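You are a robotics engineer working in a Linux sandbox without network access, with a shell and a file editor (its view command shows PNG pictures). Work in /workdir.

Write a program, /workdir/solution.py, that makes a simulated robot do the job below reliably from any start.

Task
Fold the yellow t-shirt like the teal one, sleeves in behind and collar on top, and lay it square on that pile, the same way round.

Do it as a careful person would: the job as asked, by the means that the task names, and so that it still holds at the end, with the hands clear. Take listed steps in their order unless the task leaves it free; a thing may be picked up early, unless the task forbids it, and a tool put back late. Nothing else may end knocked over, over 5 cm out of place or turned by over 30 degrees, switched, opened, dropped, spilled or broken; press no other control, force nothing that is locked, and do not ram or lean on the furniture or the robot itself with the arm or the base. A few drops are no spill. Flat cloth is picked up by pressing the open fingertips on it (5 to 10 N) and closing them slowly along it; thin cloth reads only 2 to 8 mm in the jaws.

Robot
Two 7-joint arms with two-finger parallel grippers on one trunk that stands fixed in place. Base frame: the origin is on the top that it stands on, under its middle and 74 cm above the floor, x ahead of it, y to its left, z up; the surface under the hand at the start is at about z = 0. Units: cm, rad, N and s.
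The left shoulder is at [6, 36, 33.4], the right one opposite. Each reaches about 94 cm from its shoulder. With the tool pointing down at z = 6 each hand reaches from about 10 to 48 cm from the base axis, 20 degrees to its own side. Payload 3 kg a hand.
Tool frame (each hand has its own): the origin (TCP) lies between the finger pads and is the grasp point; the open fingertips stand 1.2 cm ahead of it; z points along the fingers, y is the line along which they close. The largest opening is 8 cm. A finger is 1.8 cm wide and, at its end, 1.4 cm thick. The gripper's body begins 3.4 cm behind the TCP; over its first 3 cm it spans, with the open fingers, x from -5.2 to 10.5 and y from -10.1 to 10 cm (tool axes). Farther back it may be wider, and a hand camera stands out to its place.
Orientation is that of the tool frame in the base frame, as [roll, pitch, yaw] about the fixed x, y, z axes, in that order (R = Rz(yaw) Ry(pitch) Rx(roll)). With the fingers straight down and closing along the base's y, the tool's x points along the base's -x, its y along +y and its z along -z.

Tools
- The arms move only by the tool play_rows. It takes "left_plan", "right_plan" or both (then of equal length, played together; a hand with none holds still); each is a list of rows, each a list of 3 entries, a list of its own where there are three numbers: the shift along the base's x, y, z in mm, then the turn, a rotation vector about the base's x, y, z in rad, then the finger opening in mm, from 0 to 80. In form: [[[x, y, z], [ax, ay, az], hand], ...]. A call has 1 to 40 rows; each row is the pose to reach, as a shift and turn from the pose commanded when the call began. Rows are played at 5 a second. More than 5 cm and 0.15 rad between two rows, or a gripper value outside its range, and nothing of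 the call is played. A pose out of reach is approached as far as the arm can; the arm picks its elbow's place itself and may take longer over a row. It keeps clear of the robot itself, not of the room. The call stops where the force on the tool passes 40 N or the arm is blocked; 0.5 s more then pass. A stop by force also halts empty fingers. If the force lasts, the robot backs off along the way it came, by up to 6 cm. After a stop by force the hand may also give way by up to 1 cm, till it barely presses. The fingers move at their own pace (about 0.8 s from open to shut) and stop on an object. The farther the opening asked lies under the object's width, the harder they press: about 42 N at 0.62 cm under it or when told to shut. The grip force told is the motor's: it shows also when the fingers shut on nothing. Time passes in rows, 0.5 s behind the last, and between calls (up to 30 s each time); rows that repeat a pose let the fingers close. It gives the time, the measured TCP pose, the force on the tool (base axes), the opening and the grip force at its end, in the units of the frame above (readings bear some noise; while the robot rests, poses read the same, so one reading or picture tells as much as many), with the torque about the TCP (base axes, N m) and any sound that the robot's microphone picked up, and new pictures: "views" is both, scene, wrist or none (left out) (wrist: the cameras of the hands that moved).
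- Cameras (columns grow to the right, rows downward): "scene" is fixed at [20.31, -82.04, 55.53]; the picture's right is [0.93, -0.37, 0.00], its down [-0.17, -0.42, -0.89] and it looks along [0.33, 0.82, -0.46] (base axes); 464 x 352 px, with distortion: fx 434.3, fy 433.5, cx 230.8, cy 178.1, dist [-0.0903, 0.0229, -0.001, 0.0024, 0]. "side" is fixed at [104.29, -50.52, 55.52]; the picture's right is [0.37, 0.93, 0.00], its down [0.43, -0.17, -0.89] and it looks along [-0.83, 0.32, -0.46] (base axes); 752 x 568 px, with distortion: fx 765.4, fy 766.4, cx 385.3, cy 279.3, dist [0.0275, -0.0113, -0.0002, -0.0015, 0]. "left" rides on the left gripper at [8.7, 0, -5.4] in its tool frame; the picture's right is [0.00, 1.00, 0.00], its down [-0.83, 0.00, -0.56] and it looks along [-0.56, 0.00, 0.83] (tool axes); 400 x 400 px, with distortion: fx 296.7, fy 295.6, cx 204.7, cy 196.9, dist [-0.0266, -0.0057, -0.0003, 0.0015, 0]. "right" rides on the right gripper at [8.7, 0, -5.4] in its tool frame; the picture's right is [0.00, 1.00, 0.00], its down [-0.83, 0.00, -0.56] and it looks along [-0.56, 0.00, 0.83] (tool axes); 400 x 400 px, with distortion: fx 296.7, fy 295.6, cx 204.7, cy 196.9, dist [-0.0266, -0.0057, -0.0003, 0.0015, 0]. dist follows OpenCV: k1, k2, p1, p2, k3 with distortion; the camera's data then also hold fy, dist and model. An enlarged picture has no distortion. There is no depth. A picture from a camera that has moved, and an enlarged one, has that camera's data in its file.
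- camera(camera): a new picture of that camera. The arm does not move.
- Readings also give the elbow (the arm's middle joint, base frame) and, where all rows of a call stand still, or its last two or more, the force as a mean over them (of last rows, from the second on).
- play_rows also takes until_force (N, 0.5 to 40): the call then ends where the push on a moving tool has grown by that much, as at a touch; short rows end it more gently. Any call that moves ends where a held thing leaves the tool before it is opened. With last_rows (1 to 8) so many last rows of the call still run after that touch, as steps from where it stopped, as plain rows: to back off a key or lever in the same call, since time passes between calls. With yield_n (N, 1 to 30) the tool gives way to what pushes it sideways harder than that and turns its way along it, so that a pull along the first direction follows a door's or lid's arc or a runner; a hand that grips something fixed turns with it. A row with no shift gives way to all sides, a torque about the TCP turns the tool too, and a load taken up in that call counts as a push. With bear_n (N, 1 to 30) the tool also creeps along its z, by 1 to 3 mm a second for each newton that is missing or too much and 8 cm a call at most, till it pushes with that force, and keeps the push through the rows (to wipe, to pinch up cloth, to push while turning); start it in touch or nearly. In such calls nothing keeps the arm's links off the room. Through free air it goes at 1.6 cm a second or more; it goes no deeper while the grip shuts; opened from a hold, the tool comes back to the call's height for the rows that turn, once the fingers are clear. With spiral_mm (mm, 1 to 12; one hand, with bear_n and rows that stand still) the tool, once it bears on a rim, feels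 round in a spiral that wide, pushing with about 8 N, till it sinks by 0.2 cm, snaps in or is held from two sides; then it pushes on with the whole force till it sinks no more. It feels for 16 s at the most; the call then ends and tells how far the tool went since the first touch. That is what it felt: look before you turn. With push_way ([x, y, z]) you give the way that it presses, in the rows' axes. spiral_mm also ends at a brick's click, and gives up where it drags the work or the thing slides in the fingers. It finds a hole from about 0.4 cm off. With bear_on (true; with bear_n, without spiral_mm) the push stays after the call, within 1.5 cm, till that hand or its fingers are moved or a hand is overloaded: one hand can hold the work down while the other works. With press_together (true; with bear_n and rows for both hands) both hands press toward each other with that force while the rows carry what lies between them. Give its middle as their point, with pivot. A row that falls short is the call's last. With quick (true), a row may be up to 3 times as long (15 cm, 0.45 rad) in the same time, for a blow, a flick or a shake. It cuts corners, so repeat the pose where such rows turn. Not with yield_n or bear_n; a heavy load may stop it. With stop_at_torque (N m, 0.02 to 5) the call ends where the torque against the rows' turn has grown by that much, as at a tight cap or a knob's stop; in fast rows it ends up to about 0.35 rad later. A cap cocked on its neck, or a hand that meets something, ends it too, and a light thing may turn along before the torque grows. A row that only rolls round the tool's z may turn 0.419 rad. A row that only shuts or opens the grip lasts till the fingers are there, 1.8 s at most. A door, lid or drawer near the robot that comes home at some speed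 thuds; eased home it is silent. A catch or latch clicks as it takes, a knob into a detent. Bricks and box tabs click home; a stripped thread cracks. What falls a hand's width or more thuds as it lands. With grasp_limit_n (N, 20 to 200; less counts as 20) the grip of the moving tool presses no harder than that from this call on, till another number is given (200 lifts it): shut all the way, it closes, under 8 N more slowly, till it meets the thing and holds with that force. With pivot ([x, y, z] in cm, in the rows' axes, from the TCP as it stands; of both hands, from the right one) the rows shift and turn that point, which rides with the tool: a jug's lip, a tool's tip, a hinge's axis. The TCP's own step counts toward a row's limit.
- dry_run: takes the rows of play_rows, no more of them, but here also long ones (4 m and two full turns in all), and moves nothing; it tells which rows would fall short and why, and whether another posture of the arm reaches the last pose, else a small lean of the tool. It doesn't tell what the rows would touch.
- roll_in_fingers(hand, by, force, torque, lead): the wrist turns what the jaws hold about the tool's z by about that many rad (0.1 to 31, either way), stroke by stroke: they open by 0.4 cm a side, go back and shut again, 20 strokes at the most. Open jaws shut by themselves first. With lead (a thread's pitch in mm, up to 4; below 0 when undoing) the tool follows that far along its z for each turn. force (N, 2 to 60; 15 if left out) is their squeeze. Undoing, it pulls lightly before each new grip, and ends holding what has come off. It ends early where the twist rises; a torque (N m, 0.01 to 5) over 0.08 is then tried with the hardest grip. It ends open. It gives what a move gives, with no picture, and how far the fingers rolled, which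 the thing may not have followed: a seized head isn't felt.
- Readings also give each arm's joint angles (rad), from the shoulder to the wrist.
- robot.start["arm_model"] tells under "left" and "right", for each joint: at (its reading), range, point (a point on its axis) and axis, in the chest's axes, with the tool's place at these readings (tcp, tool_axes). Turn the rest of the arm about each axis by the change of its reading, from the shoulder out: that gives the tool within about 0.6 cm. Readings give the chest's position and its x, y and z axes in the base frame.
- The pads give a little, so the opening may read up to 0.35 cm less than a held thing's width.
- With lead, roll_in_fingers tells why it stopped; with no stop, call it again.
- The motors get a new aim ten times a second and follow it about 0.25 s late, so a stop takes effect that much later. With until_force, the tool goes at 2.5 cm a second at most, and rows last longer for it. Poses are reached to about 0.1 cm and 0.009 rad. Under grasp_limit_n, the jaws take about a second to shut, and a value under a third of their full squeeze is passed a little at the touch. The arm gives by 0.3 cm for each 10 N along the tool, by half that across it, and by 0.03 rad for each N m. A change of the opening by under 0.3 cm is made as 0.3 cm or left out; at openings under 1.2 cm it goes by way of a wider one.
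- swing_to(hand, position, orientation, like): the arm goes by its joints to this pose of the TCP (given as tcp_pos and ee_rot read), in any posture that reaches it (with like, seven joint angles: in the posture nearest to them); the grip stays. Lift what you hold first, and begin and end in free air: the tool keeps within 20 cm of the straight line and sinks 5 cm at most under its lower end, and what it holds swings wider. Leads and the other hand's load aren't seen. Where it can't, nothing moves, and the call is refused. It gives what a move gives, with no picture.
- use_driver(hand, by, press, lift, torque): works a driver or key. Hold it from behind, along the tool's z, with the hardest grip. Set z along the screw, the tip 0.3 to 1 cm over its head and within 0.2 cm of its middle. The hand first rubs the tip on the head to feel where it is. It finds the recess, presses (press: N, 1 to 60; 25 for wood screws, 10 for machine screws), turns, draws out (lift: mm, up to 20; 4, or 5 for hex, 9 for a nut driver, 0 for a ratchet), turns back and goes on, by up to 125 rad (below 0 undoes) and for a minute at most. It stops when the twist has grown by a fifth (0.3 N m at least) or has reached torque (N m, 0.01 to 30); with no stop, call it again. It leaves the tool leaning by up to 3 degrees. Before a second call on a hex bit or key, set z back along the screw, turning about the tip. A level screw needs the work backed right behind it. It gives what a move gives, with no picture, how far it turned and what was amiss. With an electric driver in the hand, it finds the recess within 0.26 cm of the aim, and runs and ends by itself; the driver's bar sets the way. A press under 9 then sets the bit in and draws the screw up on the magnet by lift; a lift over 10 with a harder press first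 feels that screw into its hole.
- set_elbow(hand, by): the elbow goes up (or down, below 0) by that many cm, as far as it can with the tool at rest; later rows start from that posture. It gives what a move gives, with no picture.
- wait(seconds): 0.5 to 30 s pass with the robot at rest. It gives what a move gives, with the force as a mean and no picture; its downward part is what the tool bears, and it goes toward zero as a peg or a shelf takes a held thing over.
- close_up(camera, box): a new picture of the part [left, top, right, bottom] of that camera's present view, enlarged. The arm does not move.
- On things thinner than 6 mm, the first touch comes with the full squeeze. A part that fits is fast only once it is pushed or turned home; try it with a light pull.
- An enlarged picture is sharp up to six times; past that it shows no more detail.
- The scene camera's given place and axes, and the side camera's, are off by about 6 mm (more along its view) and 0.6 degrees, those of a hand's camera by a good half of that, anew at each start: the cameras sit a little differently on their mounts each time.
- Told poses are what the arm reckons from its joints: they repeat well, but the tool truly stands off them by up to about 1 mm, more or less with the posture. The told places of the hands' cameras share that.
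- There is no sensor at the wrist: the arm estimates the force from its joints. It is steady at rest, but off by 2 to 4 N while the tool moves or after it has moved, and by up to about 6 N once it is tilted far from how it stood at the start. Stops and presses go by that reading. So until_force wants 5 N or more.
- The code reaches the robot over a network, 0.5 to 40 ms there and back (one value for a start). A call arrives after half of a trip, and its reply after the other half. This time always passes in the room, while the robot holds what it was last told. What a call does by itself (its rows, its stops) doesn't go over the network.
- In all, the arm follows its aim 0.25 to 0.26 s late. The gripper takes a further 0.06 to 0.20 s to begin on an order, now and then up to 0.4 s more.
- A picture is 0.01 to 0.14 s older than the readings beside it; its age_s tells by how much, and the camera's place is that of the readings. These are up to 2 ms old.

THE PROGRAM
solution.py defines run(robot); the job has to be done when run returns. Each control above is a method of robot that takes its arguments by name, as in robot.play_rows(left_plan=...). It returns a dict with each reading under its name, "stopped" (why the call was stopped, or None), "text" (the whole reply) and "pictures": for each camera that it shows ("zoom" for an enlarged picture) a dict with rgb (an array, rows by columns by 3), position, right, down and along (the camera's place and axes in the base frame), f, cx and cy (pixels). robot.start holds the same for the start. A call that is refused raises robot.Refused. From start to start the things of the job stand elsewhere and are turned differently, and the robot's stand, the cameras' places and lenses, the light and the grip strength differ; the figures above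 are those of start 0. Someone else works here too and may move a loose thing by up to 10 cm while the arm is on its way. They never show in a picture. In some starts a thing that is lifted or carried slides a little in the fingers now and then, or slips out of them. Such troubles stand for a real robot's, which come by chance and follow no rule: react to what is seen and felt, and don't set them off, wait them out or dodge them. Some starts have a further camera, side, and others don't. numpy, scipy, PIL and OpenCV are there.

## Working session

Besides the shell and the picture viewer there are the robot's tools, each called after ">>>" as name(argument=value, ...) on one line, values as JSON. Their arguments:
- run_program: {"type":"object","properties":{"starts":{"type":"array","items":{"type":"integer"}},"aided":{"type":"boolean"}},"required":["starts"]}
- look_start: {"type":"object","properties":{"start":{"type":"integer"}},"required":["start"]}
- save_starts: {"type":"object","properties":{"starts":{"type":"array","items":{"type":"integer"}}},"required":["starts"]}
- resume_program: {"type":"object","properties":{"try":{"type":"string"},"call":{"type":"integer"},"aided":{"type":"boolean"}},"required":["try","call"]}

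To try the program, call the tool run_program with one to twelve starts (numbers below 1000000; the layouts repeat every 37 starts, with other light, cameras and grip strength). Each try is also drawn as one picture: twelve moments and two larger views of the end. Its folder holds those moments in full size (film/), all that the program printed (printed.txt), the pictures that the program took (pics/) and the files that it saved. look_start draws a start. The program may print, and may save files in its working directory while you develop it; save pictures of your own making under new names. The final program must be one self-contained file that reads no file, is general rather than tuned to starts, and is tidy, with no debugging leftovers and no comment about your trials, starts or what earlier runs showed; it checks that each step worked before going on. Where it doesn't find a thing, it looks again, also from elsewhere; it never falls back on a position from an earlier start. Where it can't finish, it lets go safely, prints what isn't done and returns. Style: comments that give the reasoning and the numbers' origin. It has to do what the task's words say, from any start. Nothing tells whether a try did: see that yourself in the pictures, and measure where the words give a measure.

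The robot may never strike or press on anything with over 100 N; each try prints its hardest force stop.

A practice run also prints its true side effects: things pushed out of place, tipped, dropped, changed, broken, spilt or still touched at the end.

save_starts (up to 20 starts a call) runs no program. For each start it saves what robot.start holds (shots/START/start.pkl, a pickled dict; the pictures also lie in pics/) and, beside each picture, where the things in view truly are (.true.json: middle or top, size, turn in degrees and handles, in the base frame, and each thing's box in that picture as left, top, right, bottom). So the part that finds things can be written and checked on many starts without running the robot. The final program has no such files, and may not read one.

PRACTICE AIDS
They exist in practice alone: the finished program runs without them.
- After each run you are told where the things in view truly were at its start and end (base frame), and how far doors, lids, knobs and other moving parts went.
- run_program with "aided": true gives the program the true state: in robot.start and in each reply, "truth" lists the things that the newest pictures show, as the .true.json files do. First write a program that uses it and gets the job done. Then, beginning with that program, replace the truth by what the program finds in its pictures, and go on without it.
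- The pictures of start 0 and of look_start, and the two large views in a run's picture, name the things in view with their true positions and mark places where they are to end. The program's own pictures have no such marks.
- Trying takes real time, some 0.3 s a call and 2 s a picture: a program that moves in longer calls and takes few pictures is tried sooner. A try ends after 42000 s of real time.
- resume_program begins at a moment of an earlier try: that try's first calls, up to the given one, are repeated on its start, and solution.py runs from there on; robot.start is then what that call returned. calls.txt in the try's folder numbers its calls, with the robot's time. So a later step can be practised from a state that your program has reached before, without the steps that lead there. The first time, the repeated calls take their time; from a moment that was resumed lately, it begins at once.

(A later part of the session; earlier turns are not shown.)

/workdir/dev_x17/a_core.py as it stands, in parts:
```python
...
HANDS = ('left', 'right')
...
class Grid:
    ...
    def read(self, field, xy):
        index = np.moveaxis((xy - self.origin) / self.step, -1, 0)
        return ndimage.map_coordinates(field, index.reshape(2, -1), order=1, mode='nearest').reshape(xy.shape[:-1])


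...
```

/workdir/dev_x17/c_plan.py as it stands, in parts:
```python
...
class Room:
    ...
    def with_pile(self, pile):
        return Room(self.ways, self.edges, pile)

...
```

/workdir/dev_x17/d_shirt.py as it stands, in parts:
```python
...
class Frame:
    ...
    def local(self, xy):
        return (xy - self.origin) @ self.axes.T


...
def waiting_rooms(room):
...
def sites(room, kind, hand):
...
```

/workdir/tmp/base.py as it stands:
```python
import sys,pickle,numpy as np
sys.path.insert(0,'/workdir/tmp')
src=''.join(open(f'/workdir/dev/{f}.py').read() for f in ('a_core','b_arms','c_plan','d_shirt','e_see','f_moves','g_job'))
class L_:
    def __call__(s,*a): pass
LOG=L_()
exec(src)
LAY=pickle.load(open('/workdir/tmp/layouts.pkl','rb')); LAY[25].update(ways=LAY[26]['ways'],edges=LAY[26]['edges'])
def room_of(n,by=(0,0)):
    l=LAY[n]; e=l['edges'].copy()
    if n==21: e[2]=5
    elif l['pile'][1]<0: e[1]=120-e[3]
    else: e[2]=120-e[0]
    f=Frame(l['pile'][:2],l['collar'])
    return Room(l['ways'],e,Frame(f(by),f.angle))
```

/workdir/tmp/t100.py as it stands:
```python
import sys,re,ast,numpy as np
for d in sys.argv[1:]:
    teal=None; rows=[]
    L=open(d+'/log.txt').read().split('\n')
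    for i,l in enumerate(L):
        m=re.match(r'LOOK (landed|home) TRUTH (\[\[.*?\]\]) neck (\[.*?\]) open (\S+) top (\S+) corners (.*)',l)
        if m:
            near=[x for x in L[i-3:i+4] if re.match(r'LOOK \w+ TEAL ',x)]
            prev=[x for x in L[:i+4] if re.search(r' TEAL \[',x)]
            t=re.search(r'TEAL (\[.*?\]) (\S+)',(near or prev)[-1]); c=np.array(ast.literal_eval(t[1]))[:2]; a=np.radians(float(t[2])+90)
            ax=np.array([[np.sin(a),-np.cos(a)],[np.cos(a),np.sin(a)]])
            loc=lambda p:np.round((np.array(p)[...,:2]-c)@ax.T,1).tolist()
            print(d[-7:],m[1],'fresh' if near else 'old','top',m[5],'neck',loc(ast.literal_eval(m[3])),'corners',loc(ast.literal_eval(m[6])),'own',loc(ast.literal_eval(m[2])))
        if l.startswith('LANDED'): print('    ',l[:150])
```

View /workdir/tmp/a.png

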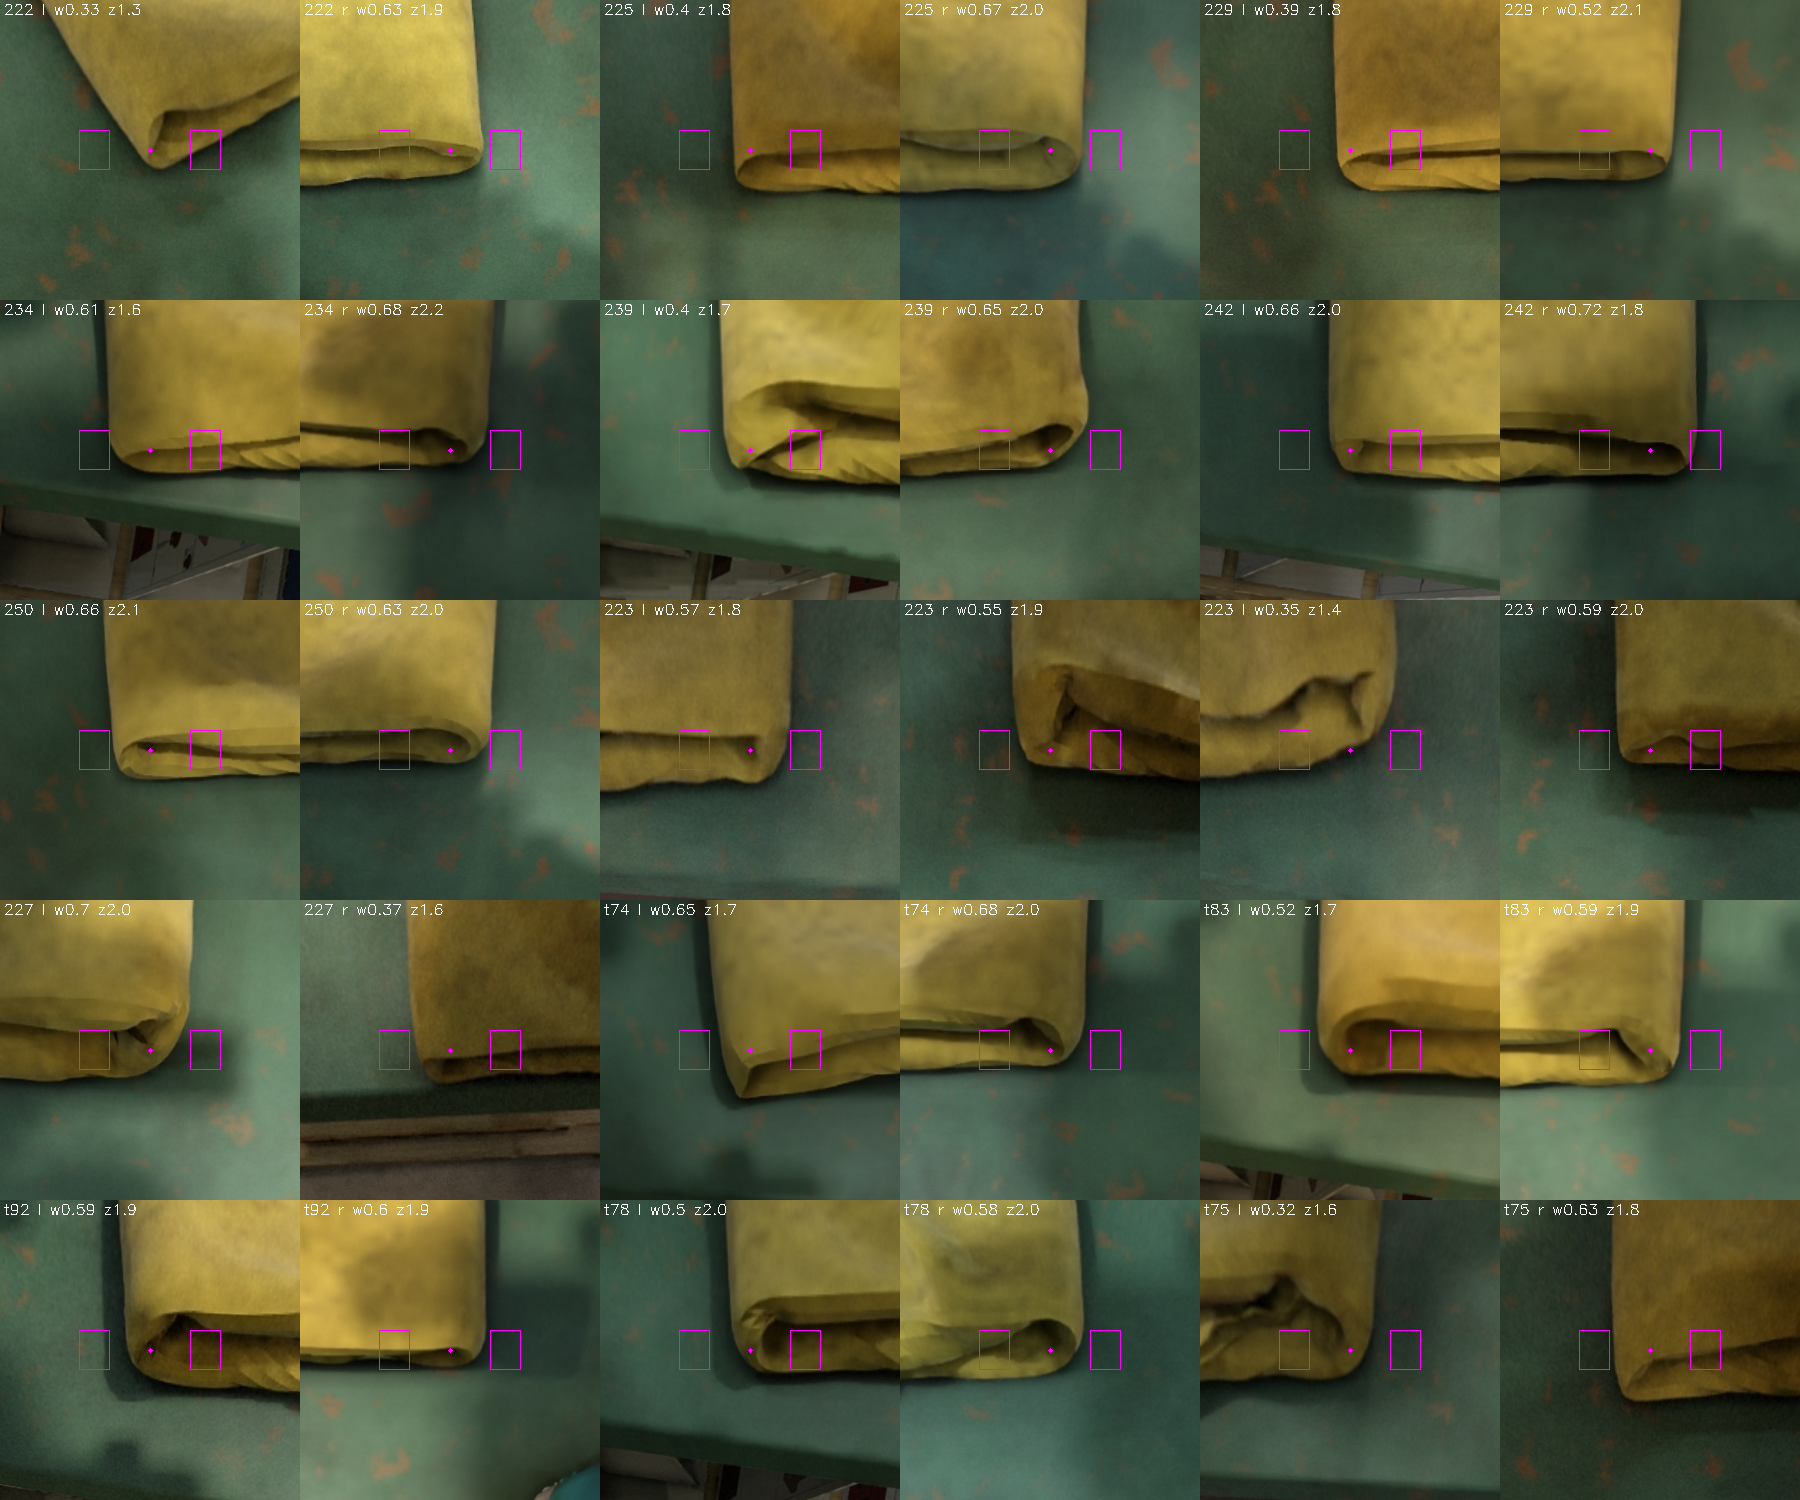

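```bash
cd /workdir; python tmp/t100.py runs/030_start{222,225,229,234,239,242,250,223,227} | grep -v LANDED | cut -c1-150; S='s/ e[0-9]+ q\[[^]]*\]//g; s/real=[0-9]+ //; s/, /,/g'; echo; sed -n '/^strip collar/,/^TRANSFER/p' runs/030_start229/log.txt | grep -v -E 'PICS|TRUTH|^     \||still|TEALW' | sed -E "$S" | cut -c1-170 | sed -n '12,60p'; echo; sed -n '/^PUSH right/,/^TRANSFER/p' runs/030_start222/log.txt | grep -E 'dry|clash|plan cost|pile' | head -20 | cut -c1-200
```

```text
tart222 landed fresh top 8.1 neck [-1.9, 8.1] corners [[9.0, -11.1], [5.3, 9.7], [-11.3, 4.5], [-6.4, -14.3]] own [[-7.0, 4.2], [4.2, 4.5], [-7.7, 0.2
tart225 landed fresh top 7.9 neck [2.9, 10.3] corners [[9.0, -10.6], [8.6, 10.6], [-7.8, 9.1], [-6.2, -10.6]] own [[-2.3, 8.2], [5.0, 7.0], [-3.5, 3.5
tart225 home fresh top 7.8 neck [2.7, 10.4] corners [[9.2, -10.5], [8.4, 10.7], [-7.8, 9.0], [-6.0, -10.6]] own [[-2.4, 8.1], [5.0, 7.1], [-3.5, 3.5],
tart229 landed fresh top 7.9 neck [-0.5, 11.1] corners [[9.5, -9.8], [8.1, 12.2], [-10.0, 7.9], [-5.8, -11.7]] own [[-3.6, 6.6], [6.0, 7.6], [-4.0, 5.
tart229 home fresh top 7.9 neck [-0.4, 11.1] corners [[9.4, -9.8], [8.0, 12.2], [-10.0, 8.1], [-5.8, -11.6]] own [[-3.5, 6.6], [6.0, 7.7], [-3.9, 5.3]
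tart234 landed fresh top 7.9 neck [1.4, 11.1] corners [[9.3, -9.9], [7.8, 11.9], [-8.5, 8.9], [-7.6, -10.5]] own [[-3.2, 6.2], [3.2, 7.7], [-6.2, 2.1]
tart234 home fresh top 7.9 neck [1.4, 11.2] corners [[9.3, -9.8], [7.7, 12.1], [-8.6, 8.9], [-7.6, -10.4]] own [[-3.3, 6.2], [3.2, 7.7], [-6.2, 2.1], 
tart239 landed fresh top 7.5 neck [-0.4, 9.7] corners [[8.8, -11.1], [7.2, 10.6], [-10.5, 6.8], [-7.6, -11.6]] own [[-5.2, 6.6], [4.6, 5.9], [-6.2, 1.
tart239 home fresh top 7.5 neck [-0.4, 9.8] corners [[8.8, -11.0], [7.2, 10.7], [-10.5, 6.9], [-7.6, -11.7]] own [[-5.3, 6.6], [4.6, 5.9], [-6.2, 1.5]
tart242 landed fresh top 8.0 neck [-0.2, 10.3] corners [[8.0, -11.0], [7.0, 10.3], [-9.6, 7.9], [-7.6, -11.6]] own [[-2.7, 5.2], [2.9, 5.0], [-5.0, 0.
tart250 landed fresh top 7.5 neck [-0.8, 10.3] corners [[8.1, -10.4], [8.6, 9.2], [-8.8, 10.2], [-9.2, -11.1]] own [[-3.8, 6.1], [4.1, 6.7], [-6.2, 3.
tart250 home fresh top 7.5 neck [-0.8, 10.4] corners [[8.1, -10.4], [8.6, 9.3], [-8.8, 10.2], [-9.2, -11.1]] own [[-3.9, 6.2], [4.1, 6.8], [-6.2, 3.7]
tart223 landed fresh top 7.6 neck [-0.1, 9.1] corners [[8.7, -10.1], [8.7, 9.5], [-10.6, 7.5], [-7.1, -10.7]] own [[-6.5, 8.9], [3.5, 10.3], [-4.3, 3.
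tart223 landed fresh top 8.1 neck [0.4, 8.3] corners [[6.1, -11.7], [9.7, 6.5], [-9.0, 9.6], [-8.7, -9.9]] own [[-8.1, 9.9], [3.6, 6.6], [-6.0, 2.8], 
tart223 home fresh top 8.1 neck [0.4, 8.3] corners [[6.1, -11.7], [9.7, 6.5], [-9.0, 9.6], [-8.6, -10.0]] own [[-8.0, 9.9], [3.6, 6.6], [-6.0, 2.8], [
tart223 home fresh top 8.1 neck [0.5, 8.4] corners [[6.1, -11.7], [9.8, 6.5], [-8.9, 9.6], [-8.6, -9.9]] own [[-8.0, 10.0], [3.6, 6.6], [-5.9, 2.9], [
tart227 landed fresh top 8.6 neck [-3.0, 9.3] corners [[8.2, -11.5], [3.4, 9.5], [-11.6, 4.8], [-7.9, -11.4]] own [[-5.8, 3.9], [5.9, 5.2], [-6.0, -3.

m62 t=190.8 rows=3 l:[10.1,-9.9,15.6,-0.6,0.0,-0.3] F[1.1,-2.2,-1.5] w7.96 r:[27.4,-19.9,14.7,2.5,-0.4,-0.2] F[1.0,-0.9,-0.3] w8.0  
m63 t=193.8 rows=swing l:[23.3,10.3,50.0,-1.7,0.0,0.1] F[0.5,0.0,-1.7] w7.96  
m64 t=196.0 rows=swing r:[22.9,-28.4,48.8,1.8,0.1,-0.2] F[-0.4,-0.4,-1.0] w8.0  
   pile 0.39 ([-1.5,1.1],np.float64(-0.7))
area 357 print 0.0
packet size [17.41,22.24] sides [8.2,8.3,8.3,8.3,8.2,8.9] [-8.4,-8.2,-8.3,-8.2,-8.1,-8.4] ends [9.1,10.9,11.0,10.3,10.0,10.4,9.6] [-10.7,-10.9,-11.0,-11.1,-11.1,-11.2,-11
m65 t=199.4 rows=swing l:[36.6,45.5,42.0,-0.5,-0.0,-0.0] F[1.7,0.0,-1.2] w7.96  
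m66 t=203.0 rows=swing r:[22.3,-59.7,16.7,-2.3,0.1,0.5] F[-1.7,-2.4,-0.3] w8.0  
plan cost 1.56 extra 0.83 tries 0 swings 1
PUSH right [0.0,15.0] lean 0.53 yaw -3.14 at [-0.66,-12.69]
m67 t=205.4 rows=9 r:[21.0,-56.2,2.1,-2.3,0.1,0.5] F[-1.3,-1.3,-1.2] w0.0  
m68 t=207.8 rows=9 r:[30.5,-44.8,2.1,-2.3,0.1,0.5] F[-2.5,-1.4,0.2] w0.0  
m69 t=209.1 rows=4 r:[28.7,-51.8,12.4,-2.3,0.1,0.5] F[-3.0,0.4,0.1] w8.0  
m70 t=211.2 rows=swing r:[41.5,-38.9,36.6,-1.0,-0.3,0.5] F[0.0,0.0,-0.6] w8.0  
   pile 0.12 ([-2.8,-0.4],np.float64(11.3))
PUSHED TEAL [36.7,-33.4,3.1] -29.0
m71 t=214.1 rows=swing l:[24.2,11.7,50.0,-1.7,0.0,0.1] F[1.5,2.1,0.1] w7.96  
m72 t=217.3 rows=swing r:[23.7,-26.9,48.9,1.8,0.0,-0.2] F[-1.8,-1.6,-2.4] w8.0  
   pile 0.37 ([-0.3,1.2],np.float64(0.1))
area 357 print 0.0
packet size [17.36,22.24] sides [8.4,8.4,8.4,8.2,8.2,8.8] [-8.5,-8.4,-8.3,-8.2,-8.2,-8.5] ends [9.2,11.1,10.8,10.2,10.0,10.2,9.6] [-10.7,-10.8,-11.0,-11.0,-11.0,-11.2,-11
m73 t=220.4 rows=swing l:[29.7,-21.1,19.3,-0.7,0.0,0.0] F[0.3,-0.5,-0.7] w7.96  
m74 t=222.6 rows=swing r:[36.6,-45.4,42.0,0.5,-0.0,-0.0] F[-1.9,-0.2,0.2] w8.0  
plan cost 0.1 extra 0.0 tries 0 swings 1
PUSH left [3.41,2.84] lean 0.0 yaw -1.57 at [-10.15,-0.0]
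m75 t=225.7 rows=10 l:[27.7,-29.1,2.3,-0.7,-0.0,0.0] F[-2.3,1.8,-1.4] w7.96  
m76 t=227.0 rows=4 l:[33.2,-26.6,2.3,-0.7,-0.0,0.0] F[-0.6,0.2,-0.1] w7.96  
m77 t=228.3 rows=4 l:[32.0,-26.0,14.3,-0.7,0.0,0.0] F[-0.1,2.0,-2.2] w7.96  
m78 t=231.3 rows=swing l:[36.6,45.4,42.0,-0.5,0.0,0.0] F[2.1,0.7,1.0] w7.96  
m79 t=233.7 rows=swing r:[43.7,-29.9,36.7,0.9,-0.4,-0.5] F[1.0,0.2,0.3] w8.0  
   pile 0.11 ([1.4,-1.3],np.float64(-5.8))
PUSHED TEAL [40.8,-34.7,3.1] -47.0
m80 t=236.6 rows=swing l:[24.1,11.7,50.0,-1.7,0.0,0.1] F[-1.1,0.3,0.1] w7.96  
m81 t=239.4 rows=swing r:[23.7,-26.9,48.9,1.8,0.0,-0.2] F[-1.0,-1.3,-1.3] w8.0  
   pile 0.44 ([-0.7,0.4],np.float64(-1.9))
area 356 print 0.0
packet size [17.4,22.31] sides [8.3,8.3,8.2,8.2,8.1,8.8] [-8.5,-8.4,-8.3,-8.2,-8.1,-8.5] ends [9.3,11.1,10.8,10.2,10.0,10.3,9.6] [-10.7,-10.8,-11.1,-11.1,-11.2,-11.2,-11.
m82 t=242.6 rows=swing l:[22.8,1.3,18.3,-0.7,0.1,-0.1] F[0.9,0.4,-1.0] w7.96  
m83 t=244.9 rows=swing r:[36.3,-16.0,18.5,2.5,-0.0,-0.0] F[-0.9,-0.3,-0.1] w8.0  
plan cost 0.29 extra 0.11 tries 0 swings 1
m84 t=246.1 rows=3 l:[19.5,0.7,10.4,-0.7,0.1,-0.1] F[-0.1,2.3,0.3] w5.46 r:[32.2,-9.1,10.5,2.5,0.0,0.0] F[-0.6,-2.5,-1.2] w5.5  
m85 t=247.4 rows=4 l:[20.4,0.1,2.2,-0.7,0.1,-0.1] F[2.0,0.1,0.9] w3.76 r:[32.3,-9.2,2.2,2.5,0.0,-0.0] F[-0.5,-0.4,2.8] w3.8  
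m86 t=249.4 rows=4 l:[20.4,0.0,1.8,-0.7,0.1,-0.1] F[1.6,2.7,7.1] w0.39 r:[32.3,-9.2,2.1,2.5,-0.0,0.0] F[-2.7,-2.6,9.1] w0.52 {'bear_n': 8,'push_way': [0,0,-1]} 
REPINCH ['left'] [0.39]
m87 t=250.8 rows=2 l:[20.2,0.3,4.0,-0.7,0.1,-0.1] F[0.2,0.1,0.2] w3.78  
m88 t=251.9 rows=3 l:[20.6,-0.1,2.2,-0.7,0.1,-0.1] F[-0.2,-2.2,0.3] w3.78  
m89 t=254.2 rows=4 l:[20.7,-0.2,1.8,-0.7,0.1,-0.1] F[-0.7,0.1,9.4] w0.49 {'bear_n': 8,'push_way': [0,0,-1]} 
TRANSFER {'far': 2.0,'land': 0.0}

   pile 0.11 ([-1.8, -0.0], np.float64(7.7))
   pile 0.13 ([-0.1, 0.7], np.float64(-0.3))
   dry left stop 11 of 12 [24.6, -39.0, 6.9, -0.7, 0.0, -0.1] ["the arm would meet the robot's body; short by 0.6 cm and 0.14 rad"]
   dry left stop 11 of 12 [24.2, -38.8, 6.9, -0.7, 0.1, -0.5] ["the arm would meet the robot's body; short by 0.5 cm and 0.0 rad"]
plan cost 0.98 extra 0.09 tries 2 swings 1
   pile inf None
plan cost 0.15 extra 0.05 tries 0 swings 1
   pile 0.45 ([-1.8, 1.7], np.float64(10.7))
plan cost 0.15 extra 0.05 tries 0 swings 1
plan cost 0.19 extra 0.13 tries 0 swings 1
   pile 0.46 ([-0.0, -0.0], np.float64(0.1))
plan cost 0.1 extra 0.05 tries 0 swings 1
plan cost 0.31 extra 0.08 tries 0 swings 1
   pile 0.44 ([0.0, -0.1], np.float64(0.6))
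plan cost 1.02 extra 0.74 tries 0 swings 1
   pile 0.14 ([-0.1, -0.2], np.float64(0.0))
plan cost 3.35 extra 2.67 tries 0 swings 1
   pile 0.13 ([-0.0, -0.2], np.float64(0.0))
plan cost 0.14 extra 0.05 tries 0 swings 1
plan cost 0.17 extra 0.12 tries 0 swings 1
```

```bash
cd /workdir; S='s/ e[0-9]+ q\[[^]]*\]//g; s/real=[0-9]+ //; s/, /,/g'; awk '/^strip collar/{n++} n==1' runs/030_start243/log.txt | grep -v -E 'PICS|TRUTH|still|TEAL' | sed -E "$S" | cut -c1-260 | head -70; echo ......; awk '/^strip collar/{n++} n==5' runs/030_start243/log.txt | grep -v -E 'PICS|TRUTH|still|TEAL|dry|clash' | sed -E "$S" | cut -c1-260 | head -30;  echo ......; awk '/^strip collar/{n++} n==1' runs/030_start256/log.txt | grep -E 'dry|clash|refused' | cut -c1-200 | sort | uniq -c | sort -rn | head -20
```

```text
strip collar 0.15 [-1.6,0.56] 0.04 edges [[7.3,7.3,7.2,7.3,7.4,7.6,7.7,7.7,7.6,7.6,7.9,8.0],[7.5,7.4,7.6,7.6,7.5,7.1,7.5,7.2,7.7,8.0,8.1,8.1]] bottom [-40.91,-41.5]
m56 t=189.6 rows=swing l:[31.6,3.5,17.6,-2.2,-0.2,-0.3] F[2.5,-0.7,-0.4] w7.97  
m57 t=192.9 rows=swing r:[17.9,-11.2,17.7,1.0,-0.2,-0.2] F[1.2,-0.3,0.7] w7.97  
   dry left stop 5 of 7 [43.2,-17.9,7.2,-2.3,0.0,-0.3] ['joint 1,2 at its end (1 is at the shoulder); short by 1.5 cm and 0.087 rad']
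   dry left stop 5 of 7 [43.2,-18.1,6.7,-2.3,0.2,-0.3] ['joint 1,2 at its end (1 is at the shoulder); short by 1.6 cm and 0.035 rad']
   dry left stop 5 of 7 [42.5,-17.3,8.5,-2.3,0.0,-0.2] ['joint 1,2 at its end (1 is at the shoulder); short by 1.3 cm and 0.105 rad']
   dry left stop 5 of 7 [44.4,-19.0,4.2,-2.3,0.3,-0.5] ['joint 1,2 at its end (1 is at the shoulder); short by 1.6 cm and 0.0 rad']
   dry left stop 5 of 7 [43.2,-17.9,7.2,-2.3,0.0,-0.3] ['joint 1,2 at its end (1 is at the shoulder); short by 1.5 cm and 0.087 rad']
   dry left stop 4 of 7 [41.0,-16.0,11.7,-2.3,-0.2,-0.2] ['joint 1 at its end (1 is at the shoulder); short by 1.3 cm and 0.052 rad']
   dry left stop 5 of 7 [42.5,-17.3,8.5,-2.3,0.0,-0.2] ['joint 1,2 at its end (1 is at the shoulder); short by 1.3 cm and 0.105 rad']
   dry left stop 5 of 7 [44.4,-19.0,4.2,-2.3,0.3,-0.5] ['joint 1,2 at its end (1 is at the shoulder); short by 1.6 cm and 0.0 rad']
   dry left stop 5 of 7 [41.9,-17.0,9.2,-2.3,0.2,-0.2] ['joint 1,2 at its end (1 is at the shoulder); short by 3.1 cm and 0.0 rad']
   dry left stop 5 of 7 [42.2,-17.2,8.7,-2.3,0.2,-0.3] ['joint 1,2 at its end (1 is at the shoulder); short by 0.8 cm and 0.035 rad']
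   dry left stop 4 of 7 [41.0,-16.0,11.7,-2.3,-0.2,-0.2] ['joint 1 at its end (1 is at the shoulder); short by 1.3 cm and 0.052 rad']
m58 t=194.3 rows=swing r:[21.0,-12.9,24.4,1.0,-0.2,-0.2] F[1.5,0.7,1.1] w7.97  
   dry left stop 5 of 7 [42.5,-17.3,8.5,-2.3,0.0,-0.2] ['joint 1,2 at its end (1 is at the shoulder); short by 1.3 cm and 0.105 rad']
   dry left stop 5 of 7 [44.4,-19.0,4.2,-2.3,0.3,-0.5] ['joint 1,2 at its end (1 is at the shoulder); short by 3.1 cm and 0.087 rad']
   dry left stop 5 of 7 [43.2,-17.9,7.2,-2.3,0.0,-0.3] ['joint 1,2 at its end (1 is at the shoulder); short by 1.5 cm and 0.087 rad']
   dry left stop 5 of 7 [41.9,-17.0,9.2,-2.3,0.2,-0.2] ['joint 1,2 at its end (1 is at the shoulder); short by 3.1 cm and 0.0 rad']
   dry left stop 5 of 7 [42.2,-17.2,8.7,-2.3,0.2,-0.3] ['joint 1,2 at its end (1 is at the shoulder); short by 0.8 cm and 0.035 rad']
   dry left stop 4 of 7 [38.7,-14.3,12.9,-2.2,-0.2,-0.1] ['joint 1 at its end (1 is at the shoulder); short by 1.0 cm and 0.052 rad']
   dry left stop 5 of 7 [41.5,-16.6,10.2,-2.3,0.1,-0.2] ['joint 1,2 at its end (1 is at the shoulder); short by 1.9 cm and 0.122 rad']
   dry left stop 4 of 7 [41.0,-16.0,11.7,-2.3,-0.2,-0.2] ['joint 1 at its end (1 is at the shoulder); short by 1.3 cm and 0.052 rad']
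   dry left stop 5 of 7 [44.4,-19.0,4.2,-2.3,0.3,-0.5] ['joint 1,2 at its end (1 is at the shoulder); short by 1.6 cm and 0.0 rad']
   dry left stop 5 of 7 [42.1,-17.0,9.2,-2.3,0.1,-0.2] ['joint 1,2 at its end (1 is at the shoulder); short by 3.2 cm and 0.105 rad']
   dry left stop 4 of 7 [38.7,-14.3,12.9,-2.2,-0.2,-0.1] ['joint 1 at its end (1 is at the shoulder); short by 1.0 cm and 0.052 rad']
   dry left stop 5 of 7 [43.2,-18.1,6.7,-2.3,0.2,-0.3] ['joint 1,2 at its end (1 is at the shoulder); short by 1.5 cm and 0.035 rad']
m59 t=196.1 rows=swing l:[26.9,8.8,24.3,-2.2,-0.2,-0.3] F[1.2,0.6,-1.1] w7.97  
m60 t=197.2 rows=swing r:[17.6,-11.7,24.5,1.5,-0.0,-0.3] F[0.6,1.8,0.3] w7.97  
   dry left stop 4 of 7 [39.1,-14.9,12.5,-2.2,0.1,-0.1] ['joint 1 at its end (1 is at the shoulder); short by 1.6 cm and 0.07 rad']
   dry left stop 5 of 7 [41.5,-16.6,10.2,-2.3,0.1,-0.2] ['joint 1,2 at its end (1 is at the shoulder); short by 1.9 cm and 0.122 rad']
   dry left stop 5 of 7 [42.2,-17.2,8.7,-2.3,0.2,-0.3] ['joint 1,2 at its end (1 is at the shoulder); short by 0.8 cm and 0.035 rad']
   dry left stop 4 of 7 [38.7,-14.3,12.9,-2.2,-0.2,-0.1] ['joint 1 at its end (1 is at the shoulder); short by 1.0 cm and 0.07 rad']
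   dry left stop 5 of 7 [44.4,-19.0,4.2,-2.3,0.3,-0.5] ['joint 1,2 at its end (1 is at the shoulder); short by 3.1 cm and 0.087 rad']
   dry left stop 4 of 7 [39.1,-14.9,12.5,-2.2,0.1,-0.1] ['joint 1 at its end (1 is at the shoulder); short by 1.6 cm and 0.07 rad']
   dry left stop 5 of 7 [42.2,-17.2,8.9,-2.8,0.0,-0.2] ['joint 1,2 at its end (1 is at the shoulder); short by 1.1 cm and 0.105 rad']
   dry left stop 5 of 7 [41.5,-16.7,10.2,-2.3,0.1,-0.2] ['joint 1,2 at its end (1 is at the shoulder); short by 1.9 cm and 0.122 rad']
   dry left stop 5 of 7 [43.2,-18.1,6.7,-2.8,0.2,-0.3] ['joint 1,2 at its end (1 is at the shoulder); short by 1.5 cm and 0.035 rad']
   dry left stop 5 of 7 [42.7,-17.5,7.9,-2.8,0.0,-0.3] ['joint 1,2 at its end (1 is at the shoulder); short by 1.3 cm and 0.087 rad']
   dry left stop 4 of 7 [38.7,-14.3,12.9,-2.2,-0.2,-0.1] ['joint 1 at its end (1 is at the shoulder); short by 1.0 cm and 0.07 rad']
   dry right stop 1 of 7 [12.9,-12.0,1.5,1.0,-0.1,-0.1] ['the arm would meet the other arm; short by 2.2 cm and 0.0 rad']
m61 t=198.8 rows=swing l:[32.9,5.2,24.3,-2.2,-0.2,-0.3] F[-0.1,0.2,-0.4] w7.97  
m62 t=199.8 rows=swing r:[15.3,-10.2,17.7,1.5,-0.0,-0.3] F[1.4,1.9,0.5] w7.97  
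   dry left stop 5 of 7 [41.5,-16.7,10.2,-2.3,0.1,-0.2] ['joint 1,2 at its end (1 is at the shoulder); short by 1.9 cm and 0.122 rad']
   dry left stop 4 of 7 [41.0,-16.0,11.7,-2.3,-0.2,-0.2] ['joint 1 at its end (1 is at the shoulder); short by 1.3 cm and 0.052 rad']
   clash ('left','right') stop 1
   dry left stop 5 of 7 [41.5,-16.7,10.2,-2.3,0.1,-0.2] ['joint 1,2 at its end (1 is at the shoulder); short by 1.9 cm and 0.122 rad']
   clash ('left','right') stop 1
   clash ('left','right') stop 1
   clash ('left','right') stop 1
   dry left stop 3 of 7 [33.0,-9.8,15.8,-2.2,-0.2,-0.2] ['the arm would meet the other arm; short by 2.6 cm and 0.105 rad']
   dry left stop 3 of 7 [29.9,-7.6,14.0,-2.2,0.2,-0.3] ['the arm would meet the other arm; short by 1.9 cm and 0.035 rad']
   dry left stop 3 of 7 [33.0,-9.8,15.8,-2.2,-0.2,-0.2] ['the arm would meet the other arm; short by 2.6 cm and 0.105 rad']
   swing refused left [13.2,-10.2,16.0,-4.3,0.2,-0.5] it found no way there; nothing moved
   swing refused right [35.4,2.3,24.3,3.6,-0.3,-0.1] it found no way there; nothing moved
   swing refused left [13.2,-10.2,16.0,-4.3,0.2,-0.5] it found no way there; nothing moved
   swing refused right [35.4,2.3,24.3,3.6,-0.3,-0.1] it found no way there; nothing moved
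m63 t=203.3 rows=swing r:[36.6,-45.4,42.0,0.5,0.0,-0.0] F[1.9,1.3,-0.6] w7.97  
   swing refused left [13.2,-10.2,16.0,-4.3,0.2,-0.5] it found no way there; nothing moved
   swing refused right [35.4,2.3,24.3,3.6,-0.3,-0.1] it found no way there; nothing moved
m64 t=204.5 rows=swing l:[26.9,8.7,24.3,-2.2,-0.2,-0.3] F[1.0,2.3,-1.5] w7.97  
m65 t=207.3 rows=swing r:[17.5,-12.3,24.4,0.5,-0.3,-0.1] F[2.1,0.6,0.2] w7.97  
   dry left stop 5 of 7 [41.3,-16.4,10.2,-2.3,0.2,-0.4] ['the arm would meet the other arm; short by 1.4 cm and 0.087 rad']
m66 t=208.3 rows=swing l:[27.6,10.3,17.7,-2.2,-0.2,-0.3] F[1.2,1.7,-0.6] w7.97  
m67 t=209.3 rows=swing r:[19.5,-8.8,24.4,0.5,-0.3,-0.1] F[1.8,1.2,-0.1] w7.97  
plan cost 5.15 extra 0.0 tries 47 swings 7
m68 t=210.6 rows=4 l:[22.1,1.4,10.0,-2.2,-0.2,-0.3] F[0.0,-0.4,0.2] w5.47 r:[15.5,-10.8,10.1,0.5,-0.3,-0.1] F[2.4,-0.1,0.5] w5.47  
m69 t=214.3 rows=4 l:[20.7,-1.0,2.0,-2.2,-0.2,-0.3] F[2.1,-0.8,0.8] w3.97 r:[13.1,-12.0,2.0,0.5,-0.3,-0.1] F[1.9,0.8,1.6] w3.97  
m70 t=216.2 rows=4 l:[20.6,-1.0,1.7,-2.2,-0.2,-0.3] F[1.9,-4.1,7.3] w0.58 r:[13.2,-12.0,1.8,0.5,-0.3,-0.1] F[0.7,0.0,7.8] w0.58 {'bear_n': 8,'push_way': [0,0,-1]} 
m71 t=219.1 rows=17 l:[30.4,-8.1,14.1,-2.2,0.3,-0.5] F[-1.5,0.8,-0.9] w0.51 ERR20.3 r:[22.6,-19.8,13.9,0.4,-0.2,-0.2] F[2.3,3.1,-0.9] w0.58 ERR19.6  stopped in row 10 (left hand): the arm was blocked (arm near the other arm); the commanded pose is now the meas
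......
strip collar 0.24 [-1.21,0.51] 0.02 edges [[7.5,7.5,7.4,7.4,7.4,7.4,7.7,7.6,7.6,7.7,7.9,8.0],[7.7,7.8,7.1,7.0,7.6,7.7,7.9,7.9,7.7,7.9,7.7,7.9]] bottom [-43.92,-43.84]
m173 t=488.7 rows=swing l:[31.2,7.2,24.3,-2.2,-0.2,-0.3] F[0.5,0.5,1.2] w8.0  
m174 t=491.2 rows=swing r:[19.7,-7.5,18.4,0.9,-0.1,-0.1] F[0.2,0.3,0.5] w8.0  
plan cost 2.88 extra 0.0 tries 30 swings 3
m175 t=494.0 rows=5 l:[18.7,3.2,10.2,-1.7,-0.0,-0.2] F[-0.6,-2.4,-0.9] w5.5 r:[11.0,-8.5,10.3,0.9,-0.1,-0.1] F[0.6,0.3,0.2] w5.5  
m176 t=496.5 rows=4 l:[18.5,1.3,1.9,-1.7,-0.0,-0.2] F[1.8,0.0,0.1] w4.0 r:[10.2,-9.5,2.0,0.9,-0.1,-0.1] F[1.4,-0.3,0.7] w4.0  
m177 t=497.6 rows=4 l:[18.4,1.3,1.4,-1.7,-0.0,-0.2] F[0.1,0.0,0.1] w4.03 r:[10.2,-9.5,1.8,0.9,-0.1,-0.1] F[1.5,0.0,2.7] w0.29 {'bear_n': 8,'push_way': [0,0,-1]} stopped in row 3 (left hand): the force on the tool passed its limit at 40 N (the readings are from
m178 t=502.5 rows=20 l:[46.0,-19.8,4.2,-1.7,0.3,-0.4] F[0.1,1.8,-2.4] w0.0 r:[37.7,-31.6,4.1,0.9,0.0,-0.0] F[1.7,0.0,0.1] w0.29  
SETBACK the cloth slipped out of the fingers
m179 t=503.6 rows=1 l:[46.0,-19.8,4.1,-1.7,0.3,-0.4] F[0.4,1.5,-1.4] w3.2 r:[37.7,-31.6,4.1,0.9,-0.0,0.0] F[1.6,-0.3,-0.3] w3.2  
m180 t=505.7 rows=3 l:[42.4,-14.7,14.4,-1.7,0.3,-0.5] F[0.1,-0.6,-1.1] w8.0 r:[37.7,-31.6,16.2,0.9,0.0,-0.0] F[0.1,-0.5,0.2] w8.0  
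m181 t=508.6 rows=swing l:[35.7,4.2,50.5,-1.4,-0.0,0.0] F[0.0,0.8,-1.0] w8.0  
m182 t=511.1 rows=swing r:[36.3,-34.7,48.4,1.3,-0.1,-0.3] F[1.2,1.2,-0.9] w8.0  
   pile inf None
area 372 print 0.0
packet size [18.32,23.53] sides [9.4,8.1,8.6,8.3,7.9,7.9] [-8.6,-8.8,-8.7,-8.1,-7.9,-7.5] ends [11.3,11.8,11.2,11.1,11.3,10.5,9.5] [-10.7,-11.7,-11.8,-11.3,-11.2,-11.6,-11.0]
m183 t=512.9 rows=swing r:[36.5,-45.5,42.0,0.5,0.0,-0.0] F[1.5,0.6,0.6] w8.0  
m184 t=515.0 rows=swing l:[50.2,23.4,36.7,-1.0,-0.3,0.5] F[-0.7,0.0,1.5] w8.0  
   pile 0.13 ([0.1,-0.4],np.float64(-0.4))
m185 t=517.3 rows=swing l:[34.0,4.6,50.4,-1.5,-0.0,0.0] F[0.3,-0.2,-1.6] w8.0  
m186 t=518.8 rows=swing r:[34.4,-34.1,48.4,1.4,-0.1,-0.3] F[1.2,-0.2,0.9] w8.0  
   pile inf None
area 369 print 0.0
packet size [18.35,23.53] sides [9.3,8.0,8.6,8.2,7.9,8.0] [-8.7,-8.9,-8.7,-8.1,-7.8,-7.5] ends [11.0,11.8,11.1,11.1,11.1,10.2,9.2] [-10.7,-11.8,-11.7,-11.4,-11.3,-11.7,-10.9]
m187 t=522.1 rows=swing l:[35.8,-3.6,17.7,-2.0,-0.1,-0.3] F[1.0,-0.1,-2.8] w8.0  
m188 t=524.2 rows=swing r:[34.0,-29.0,17.0,0.6,-0.3,-0.2] F[1.5,1.3,1.6] w8.0  
plan cost 1.33 extra 0.13 tries 0 swings 1
m189 t=525.4 rows=3 l:[32.6,-9.2,10.0,-2.0,-0.1,-0.3] F[0.1,-0.4,-2.0] w5.5 r:[27.4,-23.9,9.8,0.6,-0.3,-0.2] F[1.0,0.6,0.6] w5.5  
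m190 t=526.8 rows=4 l:[31.4,-11.8,2.2,-2.0,-0.1,-0.3] F[1.3,1.6,-0.2] w3.78 r:[24.2,-26.0,2.3,0.6,-0.3,-0.2] F[0.4,0.5,-0.3] w3.78  
m191 t=528.5 rows=4 l:[31.4,-11.9,1.8,-2.1,-0.1,-0.3] F[0.8,0.7,2.0] w0.35 r:[24.2,-25.9,1.5,0.6,-0.3,-0.2] F[1.9,1.1,1.5] w0.35 ERR0.8 {'bear_n': 8,'push_way': [0,0,-1]} stopped in row 3 (right hand): the force on the tool passed its limit at 40 N (the readin
......
     60    clash ['left'] stop 1
      1    swing refused left [31.0, 10.2, 25.5, -2.6, 0.0, 0.0] it found no way there; nothing moved
```

```bash
cd /workdir; grep -E '^m5[5-9]|^m6[67]' runs/030_start243/log.txt | cut -c1-220 | head; cat > tmp/t108.py <<'EOF'
exec(open('/workdir/tmp/base.py').read())
def show(room,tag):
    out=[]
    for kind in ('side','hem','shoulders'):
        best={}
        for h in HANDS:
            for s in sites(room,kind,h):
                key=(h if kind!='side' else (h,s.frame.sign))
                best.setdefault(key,s)
        out.append(kind+' '+' | '.join(f"{s.total:.1f} {s.frame([0,-21]).round().astype(int).tolist()}/{np.degrees(s.frame.angle):.0f}{'+' if s.frame.sign>0 else '-'} d{s.lay.drag}" for k,s in sorted(best.items(),key=lambda kv:kv[1].total)[:3]))
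    print(tag,room.pile.origin.round(),*out,sep='\n     ',flush=True)
for n in map(int,sys.argv[1:]):
    r=room_of(n); home=r.pile
    along=home.origin@r.ways[0]
    x=max(min(r.edges[0]-7,56)-along,0); y=16-home.origin@r.ways[1]
    m=r.with_pile(Frame(home([x,y]),home.angle)); m.docks=[(0,m.pile)]
    dc,bd=docking_costs,best_dock
    docking_costs=lambda room,p:np.zeros((1,len(p))); best_dock=lambda *a:(0,None)
    show(m,f'{n} mirror {x:.0f},{y:.0f}')
    for room in list(waiting_rooms(r))[1:]:
        show(room,f'{n} waiting {home.local(room.pile.origin).round()}')
    docking_costs,best_dock=dc,bd
EOF
(OMP_NUM_THREADS=1 python tmp/t108.py 1 13 5 > tmp/o1.txt &); OMP_NUM_THREADS=1 python tmp/t108.py 34 2 8 > tmp/o2.txt; sleep 5; cat tmp/o1.txt tmp/o2.txt
```

```text
m55 t=186.9 real=3038 rows=swing r:[31.9, -31.6, 48.6, 1.5, -0.0, -0.3] F[0.6, 0.4, 0.2] w7.97 e4 q[0.2,-0.9,0.1,2.4,-0.2,1.7,-1.2]  
m56 t=189.6 real=3045 rows=swing l:[31.6, 3.5, 17.6, -2.2, -0.2, -0.3] F[2.5, -0.7, -0.4] w7.97 e1 q[1.2,-0.1,-0.4,2.7,0.5,0.5,-1.8]  
m57 t=192.9 real=3052 rows=swing r:[17.9, -11.2, 17.7, 1.0, -0.2, -0.2] F[1.2, -0.3, 0.7] w7.97 e0 q[1.1,-0.4,0.0,2.9,0.1,0.9,0.1]  
m58 t=194.3 real=3065 rows=swing r:[21.0, -12.9, 24.4, 1.0, -0.2, -0.2] F[1.5, 0.7, 1.1] w7.97 e0 q[1.0,-0.6,-0.0,2.8,-0.0,1.2,0.0]  
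m59 t=196.1 real=3083 rows=swing l:[26.9, 8.8, 24.3, -2.2, -0.2, -0.3] F[1.2, 0.6, -1.1] w7.97 e5 q[1.0,-0.6,-0.2,2.9,0.3,0.7,-1.6]  
m66 t=208.3 real=3141 rows=swing l:[27.6, 10.3, 17.7, -2.2, -0.2, -0.3] F[1.2, 1.7, -0.6] w7.97 e4 q[1.1,-0.4,-0.3,2.9,0.4,0.5,-1.7]  
m67 t=209.3 real=3144 rows=swing r:[19.5, -8.8, 24.4, 0.5, -0.3, -0.1] F[1.8, 1.2, -0.1] w7.97 e1 q[1.1,-0.5,-0.1,2.8,0.1,1.1,0.5]  
1 mirror 8,38
     [24. 47.]
     side 1.5 [40, 18]/60- d9 | 1.6 [48, 10]/40+ d4 | 4.5 [44, 12]/240- d4
     hem 0.7 [34, 17]/210+ d7 | 0.9 [36, 11]/20+ d7
     shoulders 0.9 [44, 17]/40+ d7 | 2.2 [27, 8]/130+ d11
1 waiting [-36.  -0.]
     [ 28. -11.]
     side 2.6 [36, 24]/70- d14 | 3.2 [48, 26]/320- d14 | 7.0 [34, 20]/260+ d14
     hem 0.8 [44, 21]/330+ d11 | 2.8 [36, 21]/220+ d11
     shoulders 0.8 [43, 26]/130+ d11 | 1.0 [37, 22]/70+ d11
1 waiting [12.  0.]
     [57. 27.]
     side 2.4 [38, 16]/130+ d4 | 4.9 [30, 6]/60- d14 | 5.1 [26, -2]/240+ d14
     hem 2.2 [38, 13]/320+ d11 | 3.0 [30, 11]/210+ d3
     shoulders 1.4 [28, 11]/210+ d7 | 3.6 [32, 15]/30+ d3
13 mirror 15,41
     [25. 49.]
     side 1.5 [34, 16]/40- d14 | 1.8 [44, 8]/40+ d4 | 4.7 [32, 6]/250+ d14
     hem 1.1 [36, 11]/30+ d3 | 1.4 [30, 15]/210+ d3
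     shoulders 1.3 [39, 16]/50+ d3 | 1.8 [27, 8]/130+ d11
13 waiting [-30.  -0.]
     [ 26. -12.]
     side 1.6 [46, 24]/130+ d14 | 3.5 [46, 22]/320- d9 | 7.1 [32, 22]/70- d14
     hem 0.9 [40, 15]/320+ d11 | 5.1 [32, 17]/220+ d3
     shoulders 1.8 [36, 17]/140+ d11 | 2.7 [35, 20]/70+ d3
13 waiting [15. -0.]
     [56. 22.]
     side 2.2 [26, 6]/130- d9 | 3.6 [36, 12]/120+ d4 | 6.4 [28, -2]/240+ d14
     hem 3.0 [34, 7]/20+ d11 | 4.4 [29, 10]/130+ d3
     shoulders 1.9 [29, 10]/130+ d11 | 5.5 [29, 8]/110+ d11
5 mirror 0,34
     [31. 52.]
     side 2.3 [38, 6]/220- d4 | 2.4 [40, 8]/40+ d4 | 4.3 [38, 18]/40- d9
     hem 1.7 [36, 13]/30+ d3 | 1.8 [36, 21]/210+ d11
     shoulders 1.5 [44, 23]/40+ d11 | 2.1 [28, 13]/210+ d7
5 waiting [-48.  -0.]
     [27. -7.]
     side 3.6 [42, 30]/180+ d14 | 3.9 [36, 26]/70- d14 | 7.9 [46, 28]/320- d9
     hem 1.7 [42, 28]/350+ d7 | 4.8 [42, 36]/180+ d3
     shoulders 2.0 [48, 32]/0+ d3 | 2.1 [45, 32]/130+ d11
5 waiting [12. -0.]
     [65. 39.]
     side 2.0 [32, 22]/70- d14 | 2.2 [40, 8]/40+ d4 | 4.3 [30, 16]/210+ d14
     hem 1.7 [32, 11]/30+ d7 | 1.8 [34, 17]/220+ d3
     shoulders 1.5 [36, 17]/40+ d3 | 1.7 [28, 13]/220+ d3
34 mirror 12,34
     [26. 50.]
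     side 2.2 [40, 10]/230- d4 | 3.6 [40, 8]/40+ d4 | 4.2 [36, 22]/50- d9
     hem 1.6 [36, 19]/220+ d7 | 1.7 [32, 11]/30+ d7
     shoulders 1.9 [38, 17]/40+ d3 | 2.3 [30, 13]/220+ d3
34 waiting [-33.   0.]
     [23. -7.]
     side 3.6 [32, 26]/70- d14 | 5.3 [48, 16]/50+ d4 | 6.9 [42, 22]/190+ d14
     hem 4.0 [42, 26]/350+ d11 | 5.8 [36, 21]/220+ d11
     shoulders 2.1 [37, 24]/60+ d7 | 4.0 [38, 21]/150+ d11
34 waiting [15. -0.]
     [54. 29.]
     side 6.2 [30, 2]/220- d4 | 8.0 [24, 0]/240+ d14 | 8.5 [36, 4]/40+ d4
     hem 4.3 [34, 13]/30+ d3 | 8.6 [31, 0]/240+ d3
     shoulders 2.6 [28, 11]/220+ d7 | 8.2 [26, 4]/80+ d3
2 mirror 13,39
     [26. 48.]
     side 1.8 [32, 16]/40- d14 | 2.0 [42, 4]/40+ d4 | 4.8 [32, 6]/250+ d14
     hem 1.2 [36, 11]/30+ d3 | 2.4 [33, 2]/240+ d7
     shoulders 1.8 [36, 13]/30+ d3 | 2.1 [27, 10]/130+ d11
2 waiting [-30.  -0.]
     [ 22. -10.]
     side 2.0 [42, 20]/130+ d9 | 4.6 [44, 20]/320- d4 | 5.0 [32, 10]/130- d4
     hem 1.7 [38, 13]/320+ d11 | 4.5 [34, 13]/140+ d3
     shoulders 2.1 [32, 15]/140+ d11 | 5.7 [35, 22]/70+ d11
2 waiting [12. -0.]
     [52. 19.]
     side 2.3 [26, 6]/130- d9 | 5.2 [34, 10]/110+ d4 | 7.7 [24, -4]/240+ d14
     hem 5.3 [31, 10]/130+ d3 | 6.2 [30, 7]/20+ d11
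     shoulders 2.1 [27, 8]/130+ d11 | 5.5 [29, 8]/110+ d7
8 mirror 12,38
     [25. 48.]
     side 1.5 [36, 20]/50- d14 | 1.5 [32, 16]/220+ d14 | 1.8 [44, 8]/40+ d4
     hem 0.7 [34, 17]/210+ d7 | 1.2 [36, 11]/30+ d3
     shoulders 1.0 [28, 9]/210+ d11 | 1.0 [42, 19]/40+ d7
8 waiting [-33.   0.]
     [ 26. -11.]
     side 2.2 [32, 26]/80- d14 | 3.4 [48, 26]/310- d14 | 3.6 [50, 14]/50+ d4
     hem 0.9 [42, 21]/340+ d11 | 2.7 [36, 21]/220+ d11
     shoulders 1.1 [43, 26]/130+ d11 | 1.2 [35, 20]/70+ d11
8 waiting [15.  0.]
     [56. 26.]
     side 2.8 [28, 8]/130- d4 | 4.0 [38, 16]/130+ d4 | 5.9 [24, -2]/240+ d14
     hem 3.1 [30, 11]/30+ d7 | 6.0 [29, 0]/240+ d3
     shoulders 1.8 [29, 14]/130+ d11 | 4.0 [30, 15]/30+ d3
```

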